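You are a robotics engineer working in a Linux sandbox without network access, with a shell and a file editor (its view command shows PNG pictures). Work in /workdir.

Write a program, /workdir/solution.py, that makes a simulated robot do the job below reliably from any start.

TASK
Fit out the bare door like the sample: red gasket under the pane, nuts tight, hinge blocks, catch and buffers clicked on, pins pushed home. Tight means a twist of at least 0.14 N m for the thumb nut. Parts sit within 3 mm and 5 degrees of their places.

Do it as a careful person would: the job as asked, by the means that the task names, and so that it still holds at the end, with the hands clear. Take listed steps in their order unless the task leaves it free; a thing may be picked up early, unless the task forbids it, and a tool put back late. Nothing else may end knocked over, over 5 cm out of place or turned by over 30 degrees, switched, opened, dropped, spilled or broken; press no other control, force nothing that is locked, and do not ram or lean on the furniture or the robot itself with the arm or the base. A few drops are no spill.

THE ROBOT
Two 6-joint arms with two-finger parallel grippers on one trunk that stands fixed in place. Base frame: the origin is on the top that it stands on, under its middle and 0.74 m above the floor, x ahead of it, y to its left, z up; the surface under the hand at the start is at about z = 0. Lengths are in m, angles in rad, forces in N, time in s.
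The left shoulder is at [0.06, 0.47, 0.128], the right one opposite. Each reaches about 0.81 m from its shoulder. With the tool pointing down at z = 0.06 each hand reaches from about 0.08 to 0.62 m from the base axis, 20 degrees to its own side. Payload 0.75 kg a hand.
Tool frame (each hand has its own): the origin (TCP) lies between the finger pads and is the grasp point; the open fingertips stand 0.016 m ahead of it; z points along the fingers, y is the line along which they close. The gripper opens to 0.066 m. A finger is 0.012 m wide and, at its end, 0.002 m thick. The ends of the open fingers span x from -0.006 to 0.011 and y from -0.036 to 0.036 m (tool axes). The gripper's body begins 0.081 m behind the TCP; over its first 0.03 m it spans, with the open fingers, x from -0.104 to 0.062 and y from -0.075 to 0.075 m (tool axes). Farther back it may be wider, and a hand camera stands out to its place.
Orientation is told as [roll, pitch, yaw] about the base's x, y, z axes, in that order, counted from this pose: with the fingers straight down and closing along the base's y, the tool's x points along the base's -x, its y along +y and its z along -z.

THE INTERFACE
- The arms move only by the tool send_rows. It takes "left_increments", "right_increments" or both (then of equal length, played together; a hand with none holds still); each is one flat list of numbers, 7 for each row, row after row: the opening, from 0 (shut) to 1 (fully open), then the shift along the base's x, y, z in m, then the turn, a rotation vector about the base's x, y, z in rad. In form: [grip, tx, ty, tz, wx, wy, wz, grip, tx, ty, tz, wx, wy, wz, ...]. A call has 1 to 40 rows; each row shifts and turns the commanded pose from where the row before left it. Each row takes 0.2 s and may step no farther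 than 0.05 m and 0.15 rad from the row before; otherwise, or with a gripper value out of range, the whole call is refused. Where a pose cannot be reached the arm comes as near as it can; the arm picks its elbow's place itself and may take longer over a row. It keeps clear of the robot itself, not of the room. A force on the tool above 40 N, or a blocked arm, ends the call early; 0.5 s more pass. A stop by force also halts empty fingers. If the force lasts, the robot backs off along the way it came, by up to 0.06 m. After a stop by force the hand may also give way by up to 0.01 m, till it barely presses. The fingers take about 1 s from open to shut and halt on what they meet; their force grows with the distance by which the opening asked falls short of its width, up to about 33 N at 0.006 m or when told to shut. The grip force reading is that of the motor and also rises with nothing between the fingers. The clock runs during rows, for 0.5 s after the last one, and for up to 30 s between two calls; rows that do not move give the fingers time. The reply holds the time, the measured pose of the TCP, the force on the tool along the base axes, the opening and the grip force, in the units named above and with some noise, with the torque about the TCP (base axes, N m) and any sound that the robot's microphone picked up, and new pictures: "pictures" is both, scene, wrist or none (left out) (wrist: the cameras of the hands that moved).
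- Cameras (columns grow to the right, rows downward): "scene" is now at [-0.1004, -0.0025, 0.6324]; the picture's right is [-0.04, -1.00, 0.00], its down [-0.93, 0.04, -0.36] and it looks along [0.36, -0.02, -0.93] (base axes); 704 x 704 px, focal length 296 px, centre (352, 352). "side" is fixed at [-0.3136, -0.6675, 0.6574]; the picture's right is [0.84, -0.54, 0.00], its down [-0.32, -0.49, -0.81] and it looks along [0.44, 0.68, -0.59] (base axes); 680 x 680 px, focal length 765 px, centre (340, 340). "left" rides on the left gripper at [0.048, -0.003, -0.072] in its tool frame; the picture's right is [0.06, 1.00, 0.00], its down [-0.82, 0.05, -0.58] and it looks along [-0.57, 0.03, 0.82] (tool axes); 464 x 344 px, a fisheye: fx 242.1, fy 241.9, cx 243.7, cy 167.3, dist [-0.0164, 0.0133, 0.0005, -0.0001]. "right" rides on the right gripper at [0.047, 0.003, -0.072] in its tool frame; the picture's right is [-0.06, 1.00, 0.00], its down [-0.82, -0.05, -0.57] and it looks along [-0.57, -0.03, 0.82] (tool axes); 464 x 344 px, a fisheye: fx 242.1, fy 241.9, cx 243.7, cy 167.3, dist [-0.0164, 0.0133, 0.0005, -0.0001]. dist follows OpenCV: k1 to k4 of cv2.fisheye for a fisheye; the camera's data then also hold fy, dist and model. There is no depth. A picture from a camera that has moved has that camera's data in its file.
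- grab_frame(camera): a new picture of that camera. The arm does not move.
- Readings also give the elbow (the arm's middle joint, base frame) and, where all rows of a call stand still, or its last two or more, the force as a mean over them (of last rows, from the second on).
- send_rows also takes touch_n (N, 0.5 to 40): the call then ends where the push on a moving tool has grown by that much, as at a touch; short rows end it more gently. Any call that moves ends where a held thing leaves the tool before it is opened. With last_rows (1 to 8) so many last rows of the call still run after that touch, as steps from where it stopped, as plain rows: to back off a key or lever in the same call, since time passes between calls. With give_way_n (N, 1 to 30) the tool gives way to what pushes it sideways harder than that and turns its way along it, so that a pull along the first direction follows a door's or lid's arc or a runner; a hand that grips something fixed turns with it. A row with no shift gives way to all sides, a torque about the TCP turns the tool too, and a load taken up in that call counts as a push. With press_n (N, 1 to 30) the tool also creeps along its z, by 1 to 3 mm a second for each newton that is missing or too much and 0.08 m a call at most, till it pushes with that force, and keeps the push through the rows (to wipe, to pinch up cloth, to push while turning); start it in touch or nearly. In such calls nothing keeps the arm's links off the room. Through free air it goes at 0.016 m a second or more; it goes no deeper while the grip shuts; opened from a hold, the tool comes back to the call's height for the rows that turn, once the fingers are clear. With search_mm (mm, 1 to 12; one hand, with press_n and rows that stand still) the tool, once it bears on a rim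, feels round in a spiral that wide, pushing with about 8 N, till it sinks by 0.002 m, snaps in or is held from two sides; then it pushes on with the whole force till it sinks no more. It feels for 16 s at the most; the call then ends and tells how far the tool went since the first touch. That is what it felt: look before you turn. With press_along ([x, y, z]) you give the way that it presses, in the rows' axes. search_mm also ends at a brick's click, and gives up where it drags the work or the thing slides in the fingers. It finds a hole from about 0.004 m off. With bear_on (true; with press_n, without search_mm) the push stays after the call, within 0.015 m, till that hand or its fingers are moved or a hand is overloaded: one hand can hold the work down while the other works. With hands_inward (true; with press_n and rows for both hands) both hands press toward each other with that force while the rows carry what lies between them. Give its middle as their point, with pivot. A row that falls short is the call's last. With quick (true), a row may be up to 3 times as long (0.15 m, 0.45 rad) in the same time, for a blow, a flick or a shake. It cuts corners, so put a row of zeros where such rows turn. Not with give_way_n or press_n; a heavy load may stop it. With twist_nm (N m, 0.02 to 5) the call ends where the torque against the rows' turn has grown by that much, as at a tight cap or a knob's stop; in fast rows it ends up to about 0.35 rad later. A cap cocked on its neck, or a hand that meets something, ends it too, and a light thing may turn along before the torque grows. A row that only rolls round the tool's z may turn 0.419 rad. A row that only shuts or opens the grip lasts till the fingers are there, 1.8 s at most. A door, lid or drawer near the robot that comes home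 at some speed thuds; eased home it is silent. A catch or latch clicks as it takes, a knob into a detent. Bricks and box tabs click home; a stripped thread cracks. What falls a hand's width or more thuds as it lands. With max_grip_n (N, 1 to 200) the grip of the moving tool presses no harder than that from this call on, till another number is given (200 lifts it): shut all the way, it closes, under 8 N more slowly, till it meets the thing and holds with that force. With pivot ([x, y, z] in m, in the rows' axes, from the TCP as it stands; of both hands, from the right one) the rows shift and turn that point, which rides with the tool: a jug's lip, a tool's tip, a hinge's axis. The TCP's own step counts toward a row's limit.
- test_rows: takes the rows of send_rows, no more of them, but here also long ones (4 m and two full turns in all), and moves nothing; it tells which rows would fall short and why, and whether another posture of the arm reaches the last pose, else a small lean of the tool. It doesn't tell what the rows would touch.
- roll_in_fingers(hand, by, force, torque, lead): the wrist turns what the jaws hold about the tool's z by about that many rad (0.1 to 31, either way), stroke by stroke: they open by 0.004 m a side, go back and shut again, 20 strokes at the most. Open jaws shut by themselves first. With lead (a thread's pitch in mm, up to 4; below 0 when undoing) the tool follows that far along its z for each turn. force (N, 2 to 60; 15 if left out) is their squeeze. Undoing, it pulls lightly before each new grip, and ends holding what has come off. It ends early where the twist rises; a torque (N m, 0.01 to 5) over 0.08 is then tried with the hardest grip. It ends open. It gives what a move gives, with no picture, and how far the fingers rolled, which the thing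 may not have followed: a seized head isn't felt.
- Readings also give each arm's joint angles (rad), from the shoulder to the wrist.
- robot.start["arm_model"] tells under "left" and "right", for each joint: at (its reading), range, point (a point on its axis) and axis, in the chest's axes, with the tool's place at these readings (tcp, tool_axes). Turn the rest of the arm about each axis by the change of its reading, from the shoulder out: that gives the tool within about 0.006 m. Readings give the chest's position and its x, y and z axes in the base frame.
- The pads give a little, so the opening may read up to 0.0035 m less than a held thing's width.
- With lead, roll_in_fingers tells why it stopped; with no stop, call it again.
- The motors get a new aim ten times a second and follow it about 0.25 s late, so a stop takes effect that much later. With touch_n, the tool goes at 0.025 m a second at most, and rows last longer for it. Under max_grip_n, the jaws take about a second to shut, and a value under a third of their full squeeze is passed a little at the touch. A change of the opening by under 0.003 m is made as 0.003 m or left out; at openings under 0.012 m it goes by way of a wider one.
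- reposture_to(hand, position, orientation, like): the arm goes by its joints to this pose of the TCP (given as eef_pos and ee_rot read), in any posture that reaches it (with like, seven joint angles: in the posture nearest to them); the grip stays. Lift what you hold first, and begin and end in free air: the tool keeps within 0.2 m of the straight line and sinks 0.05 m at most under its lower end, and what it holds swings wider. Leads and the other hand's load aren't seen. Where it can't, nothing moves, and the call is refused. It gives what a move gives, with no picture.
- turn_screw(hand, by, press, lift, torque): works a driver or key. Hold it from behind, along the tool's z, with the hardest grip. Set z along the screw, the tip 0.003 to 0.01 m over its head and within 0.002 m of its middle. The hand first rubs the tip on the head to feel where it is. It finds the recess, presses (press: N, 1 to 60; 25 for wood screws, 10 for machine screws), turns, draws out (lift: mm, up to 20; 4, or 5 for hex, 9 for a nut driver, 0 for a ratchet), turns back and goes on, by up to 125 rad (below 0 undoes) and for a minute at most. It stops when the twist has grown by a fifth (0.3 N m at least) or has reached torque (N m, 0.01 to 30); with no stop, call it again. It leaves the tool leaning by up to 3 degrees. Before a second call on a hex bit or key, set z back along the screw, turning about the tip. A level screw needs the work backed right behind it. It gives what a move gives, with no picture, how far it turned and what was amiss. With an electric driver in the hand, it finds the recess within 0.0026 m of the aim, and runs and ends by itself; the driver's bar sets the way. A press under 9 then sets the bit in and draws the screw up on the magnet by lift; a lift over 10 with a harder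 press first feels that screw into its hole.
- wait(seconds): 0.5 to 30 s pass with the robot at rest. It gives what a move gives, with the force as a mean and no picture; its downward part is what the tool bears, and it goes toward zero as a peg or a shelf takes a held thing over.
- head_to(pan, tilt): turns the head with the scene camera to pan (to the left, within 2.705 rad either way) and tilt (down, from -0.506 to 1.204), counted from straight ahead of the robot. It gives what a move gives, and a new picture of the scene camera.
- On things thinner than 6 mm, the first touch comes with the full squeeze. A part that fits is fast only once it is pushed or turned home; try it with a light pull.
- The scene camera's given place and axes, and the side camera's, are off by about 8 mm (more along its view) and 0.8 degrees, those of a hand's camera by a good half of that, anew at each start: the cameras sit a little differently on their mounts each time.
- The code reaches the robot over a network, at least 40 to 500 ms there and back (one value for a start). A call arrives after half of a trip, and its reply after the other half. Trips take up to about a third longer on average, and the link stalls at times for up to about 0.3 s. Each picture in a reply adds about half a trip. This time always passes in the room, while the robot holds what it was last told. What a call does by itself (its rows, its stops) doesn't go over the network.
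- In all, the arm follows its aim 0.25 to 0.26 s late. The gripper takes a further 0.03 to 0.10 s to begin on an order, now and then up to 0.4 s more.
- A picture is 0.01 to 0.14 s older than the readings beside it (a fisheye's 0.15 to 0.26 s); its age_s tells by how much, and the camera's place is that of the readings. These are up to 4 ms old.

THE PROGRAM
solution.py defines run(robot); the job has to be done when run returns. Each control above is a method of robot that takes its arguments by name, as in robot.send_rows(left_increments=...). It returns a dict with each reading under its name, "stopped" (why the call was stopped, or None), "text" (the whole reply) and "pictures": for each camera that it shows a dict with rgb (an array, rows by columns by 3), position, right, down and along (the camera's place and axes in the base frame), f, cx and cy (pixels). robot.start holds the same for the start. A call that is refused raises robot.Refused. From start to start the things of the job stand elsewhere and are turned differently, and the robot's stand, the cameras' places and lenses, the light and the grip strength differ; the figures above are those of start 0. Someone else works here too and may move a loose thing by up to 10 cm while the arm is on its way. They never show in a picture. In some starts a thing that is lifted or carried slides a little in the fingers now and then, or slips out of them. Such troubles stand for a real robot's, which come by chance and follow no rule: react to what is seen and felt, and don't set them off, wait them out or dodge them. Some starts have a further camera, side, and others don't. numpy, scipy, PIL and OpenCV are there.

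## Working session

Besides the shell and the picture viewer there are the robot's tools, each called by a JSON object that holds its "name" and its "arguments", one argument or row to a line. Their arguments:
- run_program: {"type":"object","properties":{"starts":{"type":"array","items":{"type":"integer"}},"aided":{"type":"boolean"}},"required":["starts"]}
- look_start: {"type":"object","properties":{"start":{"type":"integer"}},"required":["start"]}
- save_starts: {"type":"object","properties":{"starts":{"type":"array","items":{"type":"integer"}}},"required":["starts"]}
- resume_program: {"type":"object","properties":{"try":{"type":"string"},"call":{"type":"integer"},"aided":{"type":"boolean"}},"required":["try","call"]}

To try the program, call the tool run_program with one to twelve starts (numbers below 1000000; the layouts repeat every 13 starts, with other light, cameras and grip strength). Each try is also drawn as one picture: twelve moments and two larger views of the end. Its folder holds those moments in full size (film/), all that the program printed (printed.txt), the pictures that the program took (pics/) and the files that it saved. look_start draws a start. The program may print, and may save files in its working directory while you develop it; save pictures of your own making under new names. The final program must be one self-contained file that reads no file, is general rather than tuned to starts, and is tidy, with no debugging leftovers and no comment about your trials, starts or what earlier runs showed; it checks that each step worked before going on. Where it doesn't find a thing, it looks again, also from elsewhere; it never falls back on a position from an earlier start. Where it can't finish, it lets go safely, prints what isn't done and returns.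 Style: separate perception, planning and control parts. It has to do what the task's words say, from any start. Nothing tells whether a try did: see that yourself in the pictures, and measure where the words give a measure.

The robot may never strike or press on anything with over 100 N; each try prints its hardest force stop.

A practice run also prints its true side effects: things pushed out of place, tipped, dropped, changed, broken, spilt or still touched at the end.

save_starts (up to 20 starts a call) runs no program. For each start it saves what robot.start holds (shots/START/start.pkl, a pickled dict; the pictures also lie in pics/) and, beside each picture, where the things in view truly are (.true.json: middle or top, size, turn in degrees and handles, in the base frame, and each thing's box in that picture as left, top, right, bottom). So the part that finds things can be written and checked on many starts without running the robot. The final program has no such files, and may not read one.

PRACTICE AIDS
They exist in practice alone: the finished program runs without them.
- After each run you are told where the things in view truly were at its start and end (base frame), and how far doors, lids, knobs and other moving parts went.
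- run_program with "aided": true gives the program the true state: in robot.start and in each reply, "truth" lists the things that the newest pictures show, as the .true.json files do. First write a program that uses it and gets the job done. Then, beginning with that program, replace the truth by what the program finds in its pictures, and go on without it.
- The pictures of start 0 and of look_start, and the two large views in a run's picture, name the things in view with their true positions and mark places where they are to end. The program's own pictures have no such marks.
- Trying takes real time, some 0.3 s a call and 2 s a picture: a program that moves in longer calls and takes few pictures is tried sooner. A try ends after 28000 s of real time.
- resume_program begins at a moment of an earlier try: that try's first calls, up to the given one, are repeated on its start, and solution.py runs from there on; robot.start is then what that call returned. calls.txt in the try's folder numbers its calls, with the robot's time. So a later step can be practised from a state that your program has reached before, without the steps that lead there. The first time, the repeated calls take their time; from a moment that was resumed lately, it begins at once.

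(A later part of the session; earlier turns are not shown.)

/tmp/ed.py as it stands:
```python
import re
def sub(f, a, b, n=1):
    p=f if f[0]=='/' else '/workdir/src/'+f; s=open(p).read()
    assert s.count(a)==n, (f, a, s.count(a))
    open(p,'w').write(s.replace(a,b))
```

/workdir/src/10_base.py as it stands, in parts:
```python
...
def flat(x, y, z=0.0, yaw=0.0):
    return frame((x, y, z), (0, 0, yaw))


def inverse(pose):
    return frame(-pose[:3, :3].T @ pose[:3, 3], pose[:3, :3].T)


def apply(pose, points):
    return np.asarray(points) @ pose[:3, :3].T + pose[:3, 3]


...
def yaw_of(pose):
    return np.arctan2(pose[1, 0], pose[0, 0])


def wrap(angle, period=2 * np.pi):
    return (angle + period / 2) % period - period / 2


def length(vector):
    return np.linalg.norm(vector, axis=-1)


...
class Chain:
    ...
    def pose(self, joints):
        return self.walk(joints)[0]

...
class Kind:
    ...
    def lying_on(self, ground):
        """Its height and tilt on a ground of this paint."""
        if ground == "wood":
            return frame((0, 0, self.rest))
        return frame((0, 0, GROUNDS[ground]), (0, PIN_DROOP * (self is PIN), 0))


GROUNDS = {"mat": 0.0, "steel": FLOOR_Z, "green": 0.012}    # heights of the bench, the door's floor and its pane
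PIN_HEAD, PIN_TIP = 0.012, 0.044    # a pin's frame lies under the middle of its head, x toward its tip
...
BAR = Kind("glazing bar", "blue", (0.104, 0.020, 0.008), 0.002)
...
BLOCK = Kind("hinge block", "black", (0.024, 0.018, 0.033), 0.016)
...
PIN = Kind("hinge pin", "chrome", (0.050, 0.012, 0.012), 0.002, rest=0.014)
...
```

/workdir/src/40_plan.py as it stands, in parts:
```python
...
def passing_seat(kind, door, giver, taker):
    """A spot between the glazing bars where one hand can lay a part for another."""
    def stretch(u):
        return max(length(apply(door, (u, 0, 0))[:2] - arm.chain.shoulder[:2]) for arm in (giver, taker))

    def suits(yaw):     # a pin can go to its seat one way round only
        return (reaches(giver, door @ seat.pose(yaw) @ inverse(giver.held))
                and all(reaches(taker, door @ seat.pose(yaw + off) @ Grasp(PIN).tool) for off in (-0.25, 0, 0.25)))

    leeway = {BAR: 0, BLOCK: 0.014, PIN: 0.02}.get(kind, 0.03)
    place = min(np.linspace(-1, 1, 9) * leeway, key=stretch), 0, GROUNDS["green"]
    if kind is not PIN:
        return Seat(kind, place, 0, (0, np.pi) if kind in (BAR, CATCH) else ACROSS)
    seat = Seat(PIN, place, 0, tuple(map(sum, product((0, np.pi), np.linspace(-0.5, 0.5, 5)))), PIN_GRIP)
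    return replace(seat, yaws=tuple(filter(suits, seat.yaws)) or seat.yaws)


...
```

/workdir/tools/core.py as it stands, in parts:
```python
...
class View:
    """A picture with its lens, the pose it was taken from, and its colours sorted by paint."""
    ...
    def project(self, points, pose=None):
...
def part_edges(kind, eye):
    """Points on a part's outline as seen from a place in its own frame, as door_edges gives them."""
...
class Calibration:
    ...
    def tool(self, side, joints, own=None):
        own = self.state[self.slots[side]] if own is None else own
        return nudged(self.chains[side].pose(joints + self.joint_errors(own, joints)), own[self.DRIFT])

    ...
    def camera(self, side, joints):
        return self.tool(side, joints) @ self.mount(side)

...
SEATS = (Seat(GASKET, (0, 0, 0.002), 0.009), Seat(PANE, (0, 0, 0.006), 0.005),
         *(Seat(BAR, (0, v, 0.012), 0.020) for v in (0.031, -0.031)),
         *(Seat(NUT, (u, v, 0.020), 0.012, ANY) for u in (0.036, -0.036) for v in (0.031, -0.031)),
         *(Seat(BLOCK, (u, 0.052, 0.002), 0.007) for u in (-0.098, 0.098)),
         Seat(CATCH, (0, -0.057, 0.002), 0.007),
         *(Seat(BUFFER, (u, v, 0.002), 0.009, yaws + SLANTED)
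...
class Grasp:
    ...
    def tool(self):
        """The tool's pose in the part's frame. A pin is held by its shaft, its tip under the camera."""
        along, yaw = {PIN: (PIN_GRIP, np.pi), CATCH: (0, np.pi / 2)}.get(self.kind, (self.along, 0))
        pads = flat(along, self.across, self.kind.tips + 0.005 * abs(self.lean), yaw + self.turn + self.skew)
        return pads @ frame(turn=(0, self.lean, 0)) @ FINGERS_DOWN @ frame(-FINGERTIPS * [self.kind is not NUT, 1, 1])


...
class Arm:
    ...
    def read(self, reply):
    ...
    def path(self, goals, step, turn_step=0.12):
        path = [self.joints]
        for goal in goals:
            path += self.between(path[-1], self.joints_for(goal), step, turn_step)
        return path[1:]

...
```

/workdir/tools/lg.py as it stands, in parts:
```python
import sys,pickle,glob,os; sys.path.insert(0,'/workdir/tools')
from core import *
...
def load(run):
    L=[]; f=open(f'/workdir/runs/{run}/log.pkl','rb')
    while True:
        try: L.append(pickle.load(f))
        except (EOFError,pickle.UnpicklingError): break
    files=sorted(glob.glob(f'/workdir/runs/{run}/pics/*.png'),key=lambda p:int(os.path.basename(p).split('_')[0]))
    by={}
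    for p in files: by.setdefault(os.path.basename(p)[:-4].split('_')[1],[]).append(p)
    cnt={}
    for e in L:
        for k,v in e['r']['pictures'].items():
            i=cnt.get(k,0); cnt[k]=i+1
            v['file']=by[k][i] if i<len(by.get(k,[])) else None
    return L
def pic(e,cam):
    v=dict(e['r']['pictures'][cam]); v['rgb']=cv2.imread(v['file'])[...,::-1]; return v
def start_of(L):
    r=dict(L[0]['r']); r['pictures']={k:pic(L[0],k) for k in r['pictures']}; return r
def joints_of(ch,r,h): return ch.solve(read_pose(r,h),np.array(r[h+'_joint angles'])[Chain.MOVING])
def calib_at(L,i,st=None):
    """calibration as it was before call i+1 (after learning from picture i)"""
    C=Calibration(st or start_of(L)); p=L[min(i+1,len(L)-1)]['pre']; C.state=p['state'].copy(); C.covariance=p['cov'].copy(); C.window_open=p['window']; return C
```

```bash
cd /workdir && python3 - <<'EOF'
import sys; sys.path.insert(0,'/tmp')
from ed import sub
sub('40_plan.py', """    leeway = {BAR: 0, BLOCK: 0.014, PIN: 0.02}.get(kind, 0.03)
    place = min(np.linspace(-1, 1, 9) * leeway, key=stretch), 0, GROUNDS["green"]
""", """    leeway, v = {BAR: (0, -0.004), BLOCK: (0.014, 0), PIN: (0.02, 0)}.get(kind, (0.03, 0))
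    place = min(np.linspace(-1, 1, 9) * leeway, key=stretch), v, GROUNDS["green"]
""")
EOF
for s in 65 67; do echo == $s; awk '/TAKE right hinge pin/{n++} n>=1' runs/021_start$s/notes.txt | awk '/TAKE.*hinge pin/{p++} /PLACE.*\(80, 52\)/{f=1} f||/gripped|held/' | grep -v "door ok\|locate" | tail -n +1 | awk '/PLACE.*\(80, 52\)/{f=1} f' | cut -c1-190 | head -64; done
```

```text
== 65
[248 470s] PLACE right hinge pin at (80, 52) mm on the door
[250 477s]   held | NONE  | NONE  w 4.6
[251 478s]   held | NONE  | NONE  w 4.6
[255 490s]   helper miss [-3.1  2.8 -0.1 28.6  5.6 -9.6] F [-3.8  7.5 18.8] joints [ 0.9  0.2  2.1  1.1  0.5 -0.6]
[256 491s]   held | NONE  | NONE  w 4.6
[258 494s]   pin at -2.0 [-1.7 -0.6 -0.2  0.3  1.4  3.8] F [-0.5 -1.5  1.3]
[259 495s]   pin at -1.0 [-1.2 -0.7 -0.1  3.3 -1.8 -1.3] F [ 0.9  2.3 -1.2]
[260 496s]   pin at 4.0 [ -0.4  -1.3   0.3   7.2 -10.9   5.7] F [ 0.6  4.4 -2.4]
[261 499s]   shove 7 gone 0.1 [-0.8 -0.1  0.2] F [ 5.4 14.9 -0.8] helper [-2.5  5.3 18.4] turn [ 6.9 -1.4 -1.1]
[262 502s]   shove 9 gone 0.3 [-1.0 -0.3  0.2] F [ 3.0 12.8 -0.9] helper [-3.2  6.7 18.4] turn [ 6.9 -1.4 -1.1]
[264 505s]   held | NONE  | NONE  w 4.4
[264 505s]   pin short [-40.1  -1.8   0.5] True
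[266 508s]   held | NONE  | NONE  w 4.4
[269 511s]   pin at -2.0 [-3.4  0.1 -0.9 -0.1 10.0 -1.7] F [-2.4 -4.2  0.4]
[270 512s]   pin at -1.0 [-2.2  0.3  0.0 -0.2  2.9 -4.6] F [ 0.6  1.3 -3.2]
[271 514s]   pin at 4.0 [ -1.9   0.4   2.3  -0.4 -11.2  -4.4] F [-1.1  2.4  0.0]
[272 517s]   shove 7 gone 0.4 [-0.7 -0.4 -0.2] F [  4.6  15.3   0.8] helper [-3.3  4.1 17.8] turn [ 8.9 -2.7  6.8]
[273 519s]   shove 9 gone 0.5 [-1.1 -0.4 -0.3] F [ 1.9 11.2 -1.7] helper [-3.0  4.0 18.1] turn [10.0 -1.7  8.8]
[275 523s]   held | NONE  | NONE  w 4.4
[275 523s]   pin short [-40.8  -0.5   1.6] True
[277 526s]   held | NONE  | NONE  w 4.4
[280 529s]   pin at -2.0 [-2.5  0.2  0.8 -2.6 17.1 -1.5] F [-3.6 -1.4 -0.2]
[281 530s]   pin at -1.0 [-2.5  0.4  0.5 -4.8 12.1  1.6] F [-2.7 -0.4 -0.2]
[282 532s]   pin at 4.0 [-2.3  0.2  0.7 -2.7  3.9 -3.4] F [-0.1  5.8 -2.1]
[283 534s]   shove 7 gone 0.1 [-0.1 -0.1 -0.3] F [ 2.7 13.1 -1.1] helper [-2.1  3.2 19.6] turn [ 3.8 -2.4 -0.1]
[284 537s]   shove 9 gone 0.4 [-0.4 -0.3 -0.5] F [ 2.0 13.7 -0.8] helper [-2.6  4.9 19.5] turn [ 3.8 -2.4  1.8]
[286 540s]   held | NONE  | NONE  w 4.4
[286 540s]   pin short [-40.6   1.3  -0.0] True
[291 552s] PLACE right hinge pin at (20, 0) mm on the door
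[293 554s]   held | sur 3 share 0.93 [ 0.2  0.1 -0.2 -0.5 -0.4 -4.3] | sur 2 share 0.94 [   1.8    0.1    0.9   -0.1 -105.9   -5.7] w 4.4
[294 556s]   held | sur 0 share 0.98 [ 0.0  0.0 -0.1 -0.0 -0.9 -0.0] | sur 1 share 0.99 [   1.7   -0.0    1.4    0.2 -110.3   -1.6] w 4.4
[295 557s]   lower [-0.1  0.7 18.9] F [-0.6  0.1  1.1]
[296 558s]   lower [  0.6   0.3  12.2] F [-0.2 -0.5  0.9]
[297 560s]   lower [-0.9 -0.8  5.0] F [ 0.2  0.0  2.0]
[298 561s]   lower [-1.0 -0.6 -2.2] F [ 0.6  1.1  2.0]
[300 564s] TROUBLE it does not go in
[301 565s] TAKE right hinge pin [198.5 -32.8  12.0]
[304 566s]   grasp turn 0 lean 0.0 at 0 0 crowd 0.37 1
[308 572s]   pinch w 4.4
[308 572s]   gripped w 4.4 miss [-3.2  1.1  0.1 -6.2  2.6  4.0] F [ 0.0 -2.6  5.2]
[309 574s]   held | sur 1 share 0.81 [-0.6  0.2  0.1 -0.0 -7.8 -0.4] | sur 1 share 0.83 [  0.3   0.2  -1.4  -0.0 -93.9  -3.1] w 4.4
[310 574s] PLACE right hinge pin at (80, 52) mm on the door
[312 577s]   held | NONE  | NONE  w 4.4
[313 579s]   held | NONE  | NONE  w 4.4
[317 590s]   helper miss [-2.1  3.2  0.2 33.9  6.1  4.1] F [-3.6  8.5 19.7] joints [ 0.9  0.2  2.1  1.1  0.5 -0.6]
[318 591s]   held | NONE  | NONE  w 4.4
[321 595s]   pin at -2.0 [-0.4 -0.6 -0.3 -1.3  1.1 -9.8] F [-1.1 -2.1  0.8]
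[322 596s]   pin at -1.0 [-0.7  0.0 -0.4  0.5  3.2  3.1] F [ 1.8  3.3 -2.3]
[323 597s]   pin at 4.0 [ 1.4 -0.2  0.8 -1.6 -3.8  4.1] F [ 0.7  3.3 -5.0]
[324 600s]   shove 7 gone 19.2 [ -2.5 -19.1  -0.8] F [ 5.2 12.4 -4.5] helper [-3.6  6.9 18.2] turn [ 4.9 -2.4 -5.2]
[326 603s]   held | NONE  | NONE  w 4.4
[326 603s]   pin short [-18.5   0.1   0.0] True
[331 611s]   behind [-1.1  1.8  0.4 -4.9 -1.8 -2.5] F [-0.1  0.8  2.3]
[332 613s]   shove 9 gone 21.1 [ -5.4 -20.7  -5.1] F [ 1.8  7.2  0.3] helper [-4.1  6.6 20.3] turn [ 1.0  6.8 -6.8]
[333 616s]   shove 13 gone 26.5 [ -8.3 -25.8  -2.9] F [ 2.8 18.7 -6.2] helper [-4.5  2.2 18.6] turn [ 19.5   7.4  13.9]
[342 635s]   SEATED shortfall 0.0
[344 643s] END
== 67
[251 472s] PLACE right hinge pin at (80, 52) mm on the door
[253 477s]   held | NONE  | NONE  w 4.7
[254 479s]   held | NONE  | NONE  w 4.7
[258 491s]   helper miss [-0.9  4.1 -0.0 24.3  7.3 -1.0] F [-3.0 12.9 22.8] joints [ 0.9  0.0  2.4  1.2  0.6 -0.6]
[259 492s]   held | NONE  | NONE  w 4.5
[263 497s]   pin at -2.0 [-2.8  1.1  1.5  2.9 11.8 -1.0] F [-2.3 -4.3  0.0]
[264 498s]   pin at -1.0 [-1.4 -0.5 -0.2 -6.7  1.3 -1.0] F [-2.3 -6.7  0.0]
[265 500s]   pin at 4.0 [ -1.0  -1.2   0.1  -4.9 -16.8   7.0] F [-2.3 -3.0 -0.8]
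[266 502s]   shove 7 gone 0.0 [-1.7 -0.7 -2.0] F [ 3.2 15.4 -0.5] helper [-2.6  6.4 19.8] turn [12.6 -1.7 10.1]
[267 505s]   shove 9 gone 0.9 [-3.1 -2.1 -1.7] F [ 0.2 12.4 -3.7] helper [-3.3  5.2 20.0] turn [ 11.5   1.1  10.2]
[269 509s]   held | NONE  | NONE  w 4.5
[269 509s]   pin short [-40.2  -4.8  -1.9] True
[271 511s]   held | NONE  | NONE  w 4.5
[273 514s]   pin at -2.0 [-1.9  0.8 -0.4  4.9 16.2 -3.1] F [-0.8  7.0  0.8]
[274 515s]   pin at -1.0 [-1.9  0.8 -0.3  4.9 16.2 -3.1] F [ 0.7 13.3 -2.4]
[275 516s]   pin at 4.0 [-0.4 -2.3  1.0  0.7 -2.2  5.2] F [-2.7  8.4 -4.4]
[276 519s]   shove 7 gone 0.9 [-0.8 -1.3  0.5] F [ 1.2 19.1 -2.8] helper [-1.5  3.2 21.6] turn [ 1.4 -0.5 -1.8]
[277 522s]   shove 9 gone 1.0 [-1.3 -1.5  0.8] F [-2.1 11.9 -2.9] helper [-2.4  4.5 23.3] turn [ 2.7  0.5  9.2]
[279 526s]   held | NONE  | NONE  w 4.5
[279 526s]   pin short [-40.1  -1.7   3.0] True
[281 528s]   held | NONE  | NONE  w 4.5
[285 533s]   pin at -2.0 [-1.8  0.2 -0.2 -5.4 12.4 -2.1] F [-2.4 -2.9  1.0]
[286 534s]   pin at -1.0 [-1.6 -0.0  0.0 -8.5 10.0  0.8] F [ 0.1  1.3 -1.4]
[287 535s]   pin at 4.0 [-1.3 -1.0  0.7 -2.9  1.4  2.2] F [-0.6  3.1 -2.4]
[288 538s]   shove 7 gone -0.2 [-0.8 -0.0  0.1] F [  1.9  17.1   0.2] helper [-2.6  3.4 21.0] turn [ 7.7 -1.1  7.4]
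[289 541s]   shove 9 gone -0.1 [-1.2 -0.3  0.1] F [ 0.5 11.0 -1.8] helper [-2.3  3.4 22.0] turn [10.1 -1.3  4.5]
[291 544s]   held | NONE  | NONE  w 4.5
[291 544s]   pin short [-40.1  -2.6   2.1] True
[296 556s] PLACE right hinge pin at (20, 0) mm on the door
[298 559s]   held | sur 1 share 1.00 [ 0.1  0.1 -0.1 -0.3 -0.3 -4.8] | sur 2 share 0.99 [  1.3   0.1   1.0  -0.2 -62.9  -5.1] w 4.5
[299 561s]   held | sur 1 share 1.00 [ 0.0  0.1 -0.0 -0.4 -0.6 -3.2] | sur 1 share 0.99 [  0.8   0.1   0.7  -0.4 -43.5  -2.8] w 4.5
[300 562s]   lower [-0.5 -0.2 17.9] F [-0.1 -1.3  0.9]
[301 564s]   lower [  0.9   0.0  11.9] F [ 0.9  1.0  2.0]
[302 565s]   lower [ 0.6 -0.0  4.8] F [ 1.0  0.9  2.4]
[303 566s]   lower [-1.9  0.7 -0.5] F [-1.7 -4.6  0.6]
[305 569s] TROUBLE it does not go in
[306 570s] TAKE right hinge pin [ 184.8   10.9   12.0]
[309 572s]   grasp turn 0 lean 0.0 at 0 0 crowd 0.29 1
[313 578s]   pinch w 4.5
[313 578s]   gripped w 4.5 miss [-0.7 -0.1  1.5  1.0 -2.2  5.1] F [-0.3 -1.6  3.4]
[314 580s]   held | sur 0 share 0.90 [-0.4  0.0  0.1 -0.0 -8.1 -2.5] | sur 1 share 0.89 [   0.9   -0.0   -1.6    0.0 -109.9   -0.8] w 4.5
[315 580s] PLACE right hinge pin at (80, 52) mm on the door
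[317 582s]   held | NONE  | NONE  w 4.5
[318 584s]   held | NONE  | NONE  w 4.5
[322 599s]   helper miss [-2.4  3.9  0.2 21.8 15.5  1.7] F [-5.0 10.1 21.5] joints [ 1.4  0.0  2.4 -1.4  0.5  0.0]
[323 600s]   held | NONE  | NONE  w 4.5
[325 603s]   pin at -2.0 [ -0.2   0.1  -0.5 -12.2   5.4  -1.9] F [-1.2 -2.9  0.3]
[326 604s]   pin at -1.0 [ -1.3  -0.0  -0.6 -11.8  11.0   5.3] F [ 0.8  4.0 -2.5]
[327 605s]   pin at 4.0 [  0.8   0.3   1.1 -10.8   1.5  -6.4] F [ 0.2  2.4 -6.1]
[328 608s]   shove 7 gone 1.9 [-1.4 -2.4  0.5] F [ 3.4 14.2 -5.4] helper [-1.6  5.1 19.4] turn [ 8.0 -4.2  4.5]
[329 610s]   shove 9 gone 12.0 [  0.7 -12.4  -0.0] F [ 3.5 16.6 -6.0] helper [-1.4  5.8 17.8] turn [ 7.6 -4.3 13.3]
[330 613s]   shove 11 gone 13.0 [ -0.5 -13.7   0.0] F [ 1.0 18.5 -6.6] helper [-0.9  3.3 18.8] turn [15.1 -3.7  8.7]
[331 616s]   shove 13 gone 14.9 [ -2.2 -16.2   0.1] F [-1.9 19.4 -9.2] helper [-2.0  2.3 19.6] turn [ 18.2   5.1   9.3]
[332 618s]   shove 14 gone 17.0 [ -1.1 -18.0   0.7] F [-4.8 19.3 -8.4] helper [-0.3  0.6 18.1] turn [ 23.8   9.6   9.6]
[334 622s]   door REJECTED sur 8 share 0.38 29/29 13/25 0/30 0/26 [ 0.0  0.0  0.0  0.0  0.0  0.0]
[334 622s]   held | NONE  | NONE  w 4.7
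[334 622s]   pin short [-17.9  -8.5   4.0] False
[340 630s]   behind [ 0.6  0.5  1.3 -0.4  3.6  1.0] F [-1.2 -1.7  0.9]
[341 633s]   shove 9 gone 7.2 [-4.0 -8.7 -4.1] F [ 3.2 16.7 -1.0] helper [-1.4  0.0 21.6] turn [ 15.4   1.7  18.7]
[342 636s]   shove 13 gone 8.8 [ -3.4 -10.2  -1.9] F [-0.4 17.8 -6.1] helper [-0.3  3.3 20.3] turn [ 22.1   4.1  13.9]
[351 659s]   SEATED shortfall 23.5
[357 674s]   helper miss [-2.0  2.5  0.6 25.1 13.1  1.7] F [-2.0  8.8 19.8] joints [ 0.9  0.1  2.3  1.1  0.7 -0.0]
[359 677s]   behind [ 0.6  0.4  2.2  7.4  5.9  0.5] F [ 0.1 -1.9  1.7]
[360 680s]   shove 12 gone 30.7 [  1.9 -31.1  -5.1] F [ 2.9 12.3 -1.7] helper [-2.0  9.1 19.6] turn [-0.4  4.4 15.2]
```

```bash
cd /workdir && cat > /tmp/p1.py <<'EOF'
import sys,re; sys.path.insert(0,'/workdir/tools')
from lg import *
for d in sorted(glob.glob('/workdir/runs/0%s_start*'%sys.argv[1])):
    run=d.split('/')[-1]; L=load(run); st=start_of(L)
    lines=open(d+'/notes.txt').read().split('\n')
    for i,l in enumerate(lines):
        if 'TAKE' in l and 'pin' in l: src='pane' if ' 12.0]' in l else 'rack'
        if 'grasp turn' in l: g=l.split('grasp')[1][:22]
        if 'gripped' in l: gw=l.split('gripped')[1][:42]; hl=lines[i+1].split('held')[-1]
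        if 'PLACE' in l: seat=l.split('PLACE')[1]
        if 'pin at -2.0' not in l: continue
        n=int(re.match(r'\[(\d+)',l).group(1))
        short=next(x for x in lines[i:] if 'pin short' in x); ok=float(short.split('[')[2].split()[0])>-30
        side='right' if 'right' in seat else 'left'
        k=max(j for j in range(n) if side in L[j]['r']['pictures'])
        C=calib_at(L,k,st); held=L[k+1]['pre']['held'][side][1]
        T=C.tool(side,joints_of(C.chains[side],L[k]['r'],side))
        S=C.door@SEATS[16 if '(80' in seat else 15].pose()
        est=inverse(S)@T@held; tip=apply(est,(PIN_TIP,0,0.006))-[0,0,0.006]
        tr=L[k]['r']['truth']; E=apply(T@held,(0.019,0,0.006))
        pin=min((x for x in tr if x['name']=='hinge pin'),key=lambda x:length(np.array(x['centre'])-E))
        door=[x for x in tr if 'bare' in x['name']][0]; D=flat(*door['centre'][:2],0,np.radians(door['yaw']))@SEATS[16 if '(80' in seat else 15].pose()
        c=apply(inverse(D),pin['centre'])-[0,0,0.006]; ec=apply(est,(0.019,0,0.006))-[0,0,0.006]
        dy=wrap(np.radians(pin['yaw']-90)-yaw_of(D),np.pi)
        print(run[1:3],run[9:],k,side[0],src,'OK ' if ok else 'BAD','true-est mid',(c-ec)*1e3,'yaw true %.0f est %.1f'%(np.degrees(dy),np.degrees(yaw_of(est))),'tilt true',pin.get('tilt'),'est %.1f'%np.degrees(-est[2,0]),'|',gw,'|',re.sub(r'sur \d+ share','',hl)[:110])
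EOF
./py /tmp/p1.py 21 | cut -c1-290
```

```text
21 42 228 l pane OK  true-est mid [-0.4 -0.0  0.6] yaw true -1 est -0.4 tilt true 90 est -0.3 |  w 4.9 miss [ 0.0 -0.3 -0.6  2.6  2.6  3.6 |  |  0.84 [-0.4 -0.2  0.0  0.0 -7.6  2.1] |  0.85 [  0.5  -0.2  -1.7   0.0 -91.5   1.8] w 4.9
21 42 300 r pane OK  true-est mid [ 0.3 -0.5  1.0] yaw true -4 est 0.1 tilt true 89 est 0.2 |  w 4.9 miss [ 0.3  0.5  0.5  2.1  0.1 -2.6 |  |  0.90 [ -0.4  -0.1  -0.6   0.1 -13.6   8.6] |  0.90 [  0.9  -0.2   0.5   0.1 -83.4   3.5] w 4.9
21 43 213 l pane OK  true-est mid [ 1.1  0.1  1.0] yaw true 1 est 0.6 tilt true 90 est -0.5 |  w 4.5 miss [ 0.9 -1.3  1.1 -3.2 -5.4 -2.8 |  |  0.84 [-0.2  0.0  0.0 -0.0 -9.1 -5.8] |  0.84 [   2.0    0.1   -2.0   -0.0 -168.8   -4.3] w 4.5
21 43 277 r pane OK  true-est mid [ 1.6 -0.5  1.2] yaw true 8 est 0.1 tilt true 89 est -0.2 |  w 4.7 miss [ 0.3  0.6  0.1 -1.8  1.8 -0.4 |  |  0.92 [ -0.3   0.1   0.0  -0.0 -10.8  -4.3] |  0.93 [   1.4    0.1   -2.1   -0.0 -141.1   -3.8] w 4.7
21 45 241 l pane OK  true-est mid [-0.2  1.0 -0.1] yaw true -1 est -0.2 tilt true 90 est -0.5 |  w 4.8 miss [ 1.4  2.6 -1.6  8.2  6.8  3.9 |  |  0.88 [ -1.5  -0.2   0.3   0.0 -13.6 -12.4] |  0.92 [ -0.8  -0.2  -1.1   0.1 -91.1 -11.2] w 4.8
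21 45 308 r pane OK  true-est mid [ 0.7 -0.1  2.4] yaw true -7 est 0.2 tilt true 89 est -0.1 |  w 4.8 miss [ 0.9  2.7  2.8 15.8 -4.3  0.4 |  |  0.92 [ -0.1  -0.0  -1.9   0.0 -19.9   3.6] |  0.95 [   1.5   -0.0   -0.7    0.0 -129.4   -0.3] w 4.8
21 46 272 l pane OK  true-est mid [ 1.4  0.8  0.7] yaw true -1 est 0.3 tilt true 90 est -0.3 |  w 4.6 miss [ 0.3  0.6  0.3  3.7  1.0  1.2 |  |  0.90 [ -1.1   0.1   0.2  -0.0 -12.5   3.2] |  0.92 [   0.1    0.1   -1.2   -0.0 -112.2    5.9] w 4.6
21 46 318 r rack OK  true-est mid [ 1.7 -0.0  2.2] yaw true -74 est -0.4 tilt true 89 est 0.0 |  w 4.6 miss [ 0.8  1.2  0.9  4.7 -5.6 -0.7 |  |  0.97 [ -0.7   0.2   0.4  -0.0 -15.3  -2.6] |  1.00 [   1.1    0.2    2.2   -0.0 -121.6   -4.5] w 4.6
21 65 214 l pane OK  true-est mid [-0.3  0.3  1.4] yaw true -3 est -0.5 tilt true 89 est -0.1 |  w 4.6 miss [ 0.2 -1.3  1.0 -2.6 -4.4  2.3 |  |  0.91 [ -0.4   0.1   0.1  -0.0 -10.1  -1.3] |  0.92 [   1.0    0.0   -1.4   -0.0 -126.5    1.7] w 4.6
21 65 256 r rack BAD true-est mid [ 1.2  0.1  3.1] yaw true -2 est -0.2 tilt true 90 est 0.1 |  w 4.6 miss [-0.0  0.4 -0.1 -4.4 -4.2 12.3 |  |  0.96 [ -0.9   0.2  -0.7  -0.0 -13.4   1.7] |  0.99 [  0.2   0.2   0.2  -0.0 -96.7  -0.0] w 4.6
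21 65 266 r rack BAD true-est mid [ 1.9 -0.0  3.2] yaw true -16 est -0.4 tilt true 91 est -0.3 |  w 4.6 miss [-0.0  0.4 -0.1 -4.4 -4.2 12.3 |  |  0.96 [ -0.9   0.2  -0.7  -0.0 -13.4   1.7] |  0.99 [  0.2   0.2   0.2  -0.0 -96.7  -0.0] w 4.6
21 65 277 r rack BAD true-est mid [ 2.8  0.4  3.4] yaw true -21 est 0.0 tilt true 91 est -0.5 |  w 4.6 miss [-0.0  0.4 -0.1 -4.4 -4.2 12.3 |  |  0.96 [ -0.9   0.2  -0.7  -0.0 -13.4   1.7] |  0.99 [  0.2   0.2   0.2  -0.0 -96.7  -0.0] w 4.6
21 65 318 r pane OK  true-est mid [ 0.7 -0.1  0.9] yaw true 0 est -0.2 tilt true 90 est -0.4 |  w 4.4 miss [-3.2  1.1  0.1 -6.2  2.6  4.0 |  |  0.81 [-0.6  0.2  0.1 -0.0 -7.8 -0.4] |  0.83 [  0.3   0.2  -1.4  -0.0 -93.9  -3.1] w 4.4
21 67 216 l pane OK  true-est mid [ 1.5  0.3  2.3] yaw true 1 est 0.5 tilt true 90 est -0.1 |  w 4.5 miss [-4.4 -1.8  0.6 -0.0 -7.1 -0.7 |  |  0.90 [ -0.4   0.1   0.1  -0.1  -9.9 -12.4] |  0.91 [   1.1    0.0   -1.5   -0.0 -109.0   -8.5] w 4.5
21 67 259 r rack BAD true-est mid [ 1.8 -0.1  3.5] yaw true -6 est -0.1 tilt true 90 est -0.5 |  w 4.7 miss [ 0.9  0.1  0.7 -7.2 -7.3 -7.2 |  |  0.99 [ -0.7  -0.3  -0.1   0.1 -12.9   9.3] |  1.00 [  0.4  -0.2   0.9   0.0 -74.9   8.7] w 4.7
21 67 271 r rack BAD true-est mid [ 2.6 -0.7  3.3] yaw true -5 est 0.2 tilt true 90 est -0.2 |  w 4.7 miss [ 0.9  0.1  0.7 -7.2 -7.3 -7.2 |  |  0.99 [ -0.7  -0.3  -0.1   0.1 -12.9   9.3] |  1.00 [  0.4  -0.2   0.9   0.0 -74.9   8.7] w 4.7
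21 67 281 r rack BAD true-est mid [ 1.5  0.1  3.7] yaw true 10 est -0.4 tilt true 90 est -0.7 |  w 4.7 miss [ 0.9  0.1  0.7 -7.2 -7.3 -7.2 |  |  0.99 [ -0.7  -0.3  -0.1   0.1 -12.9   9.3] |  1.00 [  0.4  -0.2   0.9   0.0 -74.9   8.7] w 4.7
21 67 323 r pane OK  true-est mid [ 1.0 -0.8  1.7] yaw true 0 est -0.2 tilt true 90 est -0.4 |  w 4.5 miss [-0.7 -0.1  1.5  1.0 -2.2  5.1 |  |  0.90 [-0.4  0.0  0.1 -0.0 -8.1 -2.5] |  0.89 [   0.9   -0.0   -1.6    0.0 -109.9   -0.8] w 4.5
21 70 325 l pane OK  true-est mid [ 0.2  0.1  1.8] yaw true 3 est 0.1 tilt true 89 est -0.2 |  w 4.8 miss [-0.4  0.4  0.4  2.4  2.4 -6.9 |  |  0.86 [ -0.3  -0.4  -0.6   0.1 -15.8   6.5] |  0.85 [   1.1   -0.4    0.6    0.1 -106.3   13.4] w 4.8
21 70 369 r rack BAD true-est mid [ 1.4 -0.5  3.4] yaw true 0 est -0.3 tilt true 90 est -0.5 |  w 4.8 miss [ 1.1  0.2  2.3  9.9 -0.8 -2.4 |  |  0.99 [ -0.7   0.3  -1.2  -0.1 -22.0  -0.0] |  1.00 [  0.8   0.3   0.1  -0.1 -95.4  -6.3] w 4.8
21 70 380 r rack BAD true-est mid [ 0.0 -0.0  3.8] yaw true 18 est -0.2 tilt true 94 est -1.2 |  w 4.8 miss [ 1.1  0.2  2.3  9.9 -0.8 -2.4 |  |  0.99 [ -0.7   0.3  -1.2  -0.1 -22.0  -0.0] |  1.00 [  0.8   0.3   0.1  -0.1 -95.4  -6.3] w 4.8
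21 70 390 r rack BAD true-est mid [ 0.6 -0.5  3.8] yaw true 14 est 0.4 tilt true 93 est -1.1 |  w 4.8 miss [ 1.1  0.2  2.3  9.9 -0.8 -2.4 |  |  0.99 [ -0.7   0.3  -1.2  -0.1 -22.0  -0.0] |  1.00 [  0.8   0.3   0.1  -0.1 -95.4  -6.3] w 4.8
21 70 429 r pane OK  true-est mid [ 0.2 -0.9  0.9] yaw true -3 est 0.0 tilt true 89 est 0.1 |  w 4.8 miss [-0.6 -0.3  1.7  6.2 -6.6  2.9 |  |  0.91 [-0.4  0.1  0.1 -0.1 -9.5 -3.9] |  0.91 [   1.2    0.2   -1.0   -0.0 -114.9  -11.0] w 4.8
21 73 216 l pane BAD true-est mid [ 1.6  0.1  2.6] yaw true 0 est -0.3 tilt true 90 est -0.1 |  w 4.8 miss [ 1.6 -1.8  2.8 -7.2 -4.4  1.7 |  |  0.95 [ -0.4  -0.2  -1.5   0.0 -21.0  -3.3] |  0.95 [  0.9  -0.2  -0.7   0.0 -96.1   0.1] w 4.8
21 73 228 l pane OK  true-est mid [-0.3 -0.1  3.3] yaw true 1 est 0.4 tilt true 90 est -0.2 |  w 4.8 miss [ 1.6 -1.8  2.8 -7.2 -4.4  1.7 |  |  0.95 [ -0.4  -0.2  -1.5   0.0 -21.0  -3.3] |  0.95 [  0.9  -0.2  -0.7   0.0 -96.1   0.1] w 4.8
21 73 274 r rack BAD true-est mid [ 1.9 -0.6  2.8] yaw true -19 est 0.2 tilt true 92 est -0.4 |  w 4.5 miss [ 0.4 -0.8 -1.3 -9.1  3.0 12.7 |  |  0.90 [ -0.5   0.2   0.2  -0.0 -11.2   1.2] |  0.91 [   1.4    0.2   -0.8   -0.0 -132.6   -1.5] w 4.5
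21 73 284 r rack BAD true-est mid [ 1.6 -0.3  2.5] yaw true -23 est 0.2 tilt true 93 est -1.2 |  w 4.5 miss [ 0.4 -0.8 -1.3 -9.1  3.0 12.7 |  |  0.90 [ -0.5   0.2   0.2  -0.0 -11.2   1.2] |  0.91 [   1.4    0.2   -0.8   -0.0 -132.6   -1.5] w 4.5
21 73 294 r rack BAD true-est mid [ 1.6 -0.8  2.5] yaw true -25 est -0.2 tilt true 93 est -1.1 |  w 4.5 miss [ 0.4 -0.8 -1.3 -9.1  3.0 12.7 |  |  0.90 [ -0.5   0.2   0.2  -0.0 -11.2   1.2] |  0.91 [   1.4    0.2   -0.8   -0.0 -132.6   -1.5] w 4.5
21 73 334 r pane OK  true-est mid [ 0.8 -0.7  0.2] yaw true 0 est 0.2 tilt true 90 est -0.3 |  w 4.8 miss [-2.4  0.3 -0.1 -1.5 -1.9  2.9 |  |  0.91 [-0.4  0.1  0.1 -0.0 -8.2  2.5] |  0.91 [  0.6   0.2  -0.7  -0.0 -85.1   0.6] w 4.8
21 74 283 l pane OK  true-est mid [-0.9  0.4  1.0] yaw true 0 est -0.1 tilt true 90 est -0.4 |  w 4.8 miss [ -6.6  -0.3  -1.6   5.5  -8.8 |  |  0.88 [-0.2 -0.2  0.1  0.0 -8.7  4.1] |  0.88 [  0.6  -0.2  -0.7   0.0 -82.2   7.6] w 4.8
21 74 327 r rack BAD true-est mid [ 1.4 -1.2  3.1] yaw true 11 est 0.6 tilt true 90 est -0.2 |  w 4.4 miss [-0.3  0.6  1.0  2.5  4.3 -0.7 |  |  1.00 [ -0.8   0.1  -0.5   0.0 -15.8   8.5] |  1.00 [  0.6  -0.0   0.8   0.0 -95.5   2.5] w 4.4
21 74 342 r rack OK  true-est mid [-0.6  0.0  2.8] yaw true 10 est -0.6 tilt true 88 est -0.9 |  w 4.4 miss [-0.3  0.6  1.0  2.5  4.3 -0.7 |  |  1.00 [ -0.8   0.1  -0.5   0.0 -15.8   8.5] |  1.00 [  0.6  -0.0   0.8   0.0 -95.5   2.5] w 4.4
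21 75 218 l pane OK  true-est mid [ 0.1  0.2  1.1] yaw true 0 est -0.4 tilt true 90 est -0.5 |  w 4.8 miss [ 2.1 -0.6  1.3 -6.6  8.4  4.8 |  |  0.90 [-0.2 -0.2  0.0  0.0 -8.3 -5.1] |  0.91 [   1.4   -0.3   -1.6    0.1 -123.3   -1.4] w 4.8
21 75 263 r rack OK  true-est mid [ 1.5 -0.1  3.1] yaw true 1 est 0.5 tilt true 90 est -0.1 |  w 4.6 miss [-0.0  0.2  0.5 -4.3  5.7  8.7 |  |  1.00 [ -0.0  -0.2  -0.7   0.0 -10.2  -3.0] |  1.00 [  0.9  -0.2  -0.0   0.0 -62.0  -1.0] w 4.6
21 76 221 l pane OK  true-est mid [-0.3 -0.1  2.0] yaw true -1 est -0.4 tilt true 90 est -0.4 |  w 4.7 miss [ 1.1 -0.0  0.8  0.8  1.0  1.6 |  |  0.94 [ -0.4   0.0  -0.6  -0.0 -13.8  -8.2] |  0.96 [  0.8   0.0   0.4   0.0 -86.3  -5.4] w 4.7
21 76 266 r rack OK  true-est mid [ 1.6 -0.8  3.3] yaw true -13 est 0.2 tilt true 90 est 0.1 |  w 4.7 miss [-0.2  0.7  0.3  0.8 -5.5 -1.0 |  |  0.99 [ -1.2  -0.4  -0.2   0.1 -16.6  14.3] |  1.00 [   0.3   -0.4    1.2    0.1 -100.1   12.8] w 4.6
```

```bash
cd /workdir && cat > /tmp/p2.py <<'EOF'
import sys,re; sys.path.insert(0,'/workdir/tools')
from lg import *
ims=[]
for s in (65,76):
    run='021_start%d'%s; L=load(run); st=start_of(L)
    lines=open('/workdir/runs/%s/notes.txt'%run).read().split('\n')
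    ns=[int(re.match(r'\[(\d+)',l).group(1)) for l in lines if 'locate hinge pin wood' in l]
    n=ns[-1]; n2=next(k for k in range(n+1,len(L)) if 'right' in L[k]['r']['pictures'])
    for k in (n,n2):
        C=calib_at(L,k,st); j=joints_of(C.chains['right'],L[k]['r'],'right')
        v=View(pic(L[k],'right')); v.pose=C.camera('right',j)
        if k==n: pose=C.place(C.PART)@PIN.lying_on('wood')
        else: pose=C.tool('right',j)@L[k+1]['pre']['held']['right'][1]
        pts=part_edges(PIN,apply(inverse(pose),v.pose[:3,3]))[0]; px=v.project(apply(pose,pts))
        c=px.mean(0).astype(int); x0,y0=c[0]-35,max(c[1]-85,0); S=5
        im=cv2.resize(v.rgb[y0:y0+180,x0:x0+70,::-1].astype(np.uint8),None,fx=S,fy=S,interpolation=cv2.INTER_CUBIC)
        for p in px[::2]: cv2.circle(im,tuple(np.round((p-[x0,y0]+0.5)*S-0.5).astype(int).tolist()),1,(0,0,255),-1)
        ims.append(im)
cv2.imwrite('/workdir/view/a.png',np.hstack(ims))
EOF
./py /tmp/p2.py
```

```text
(no output)
```

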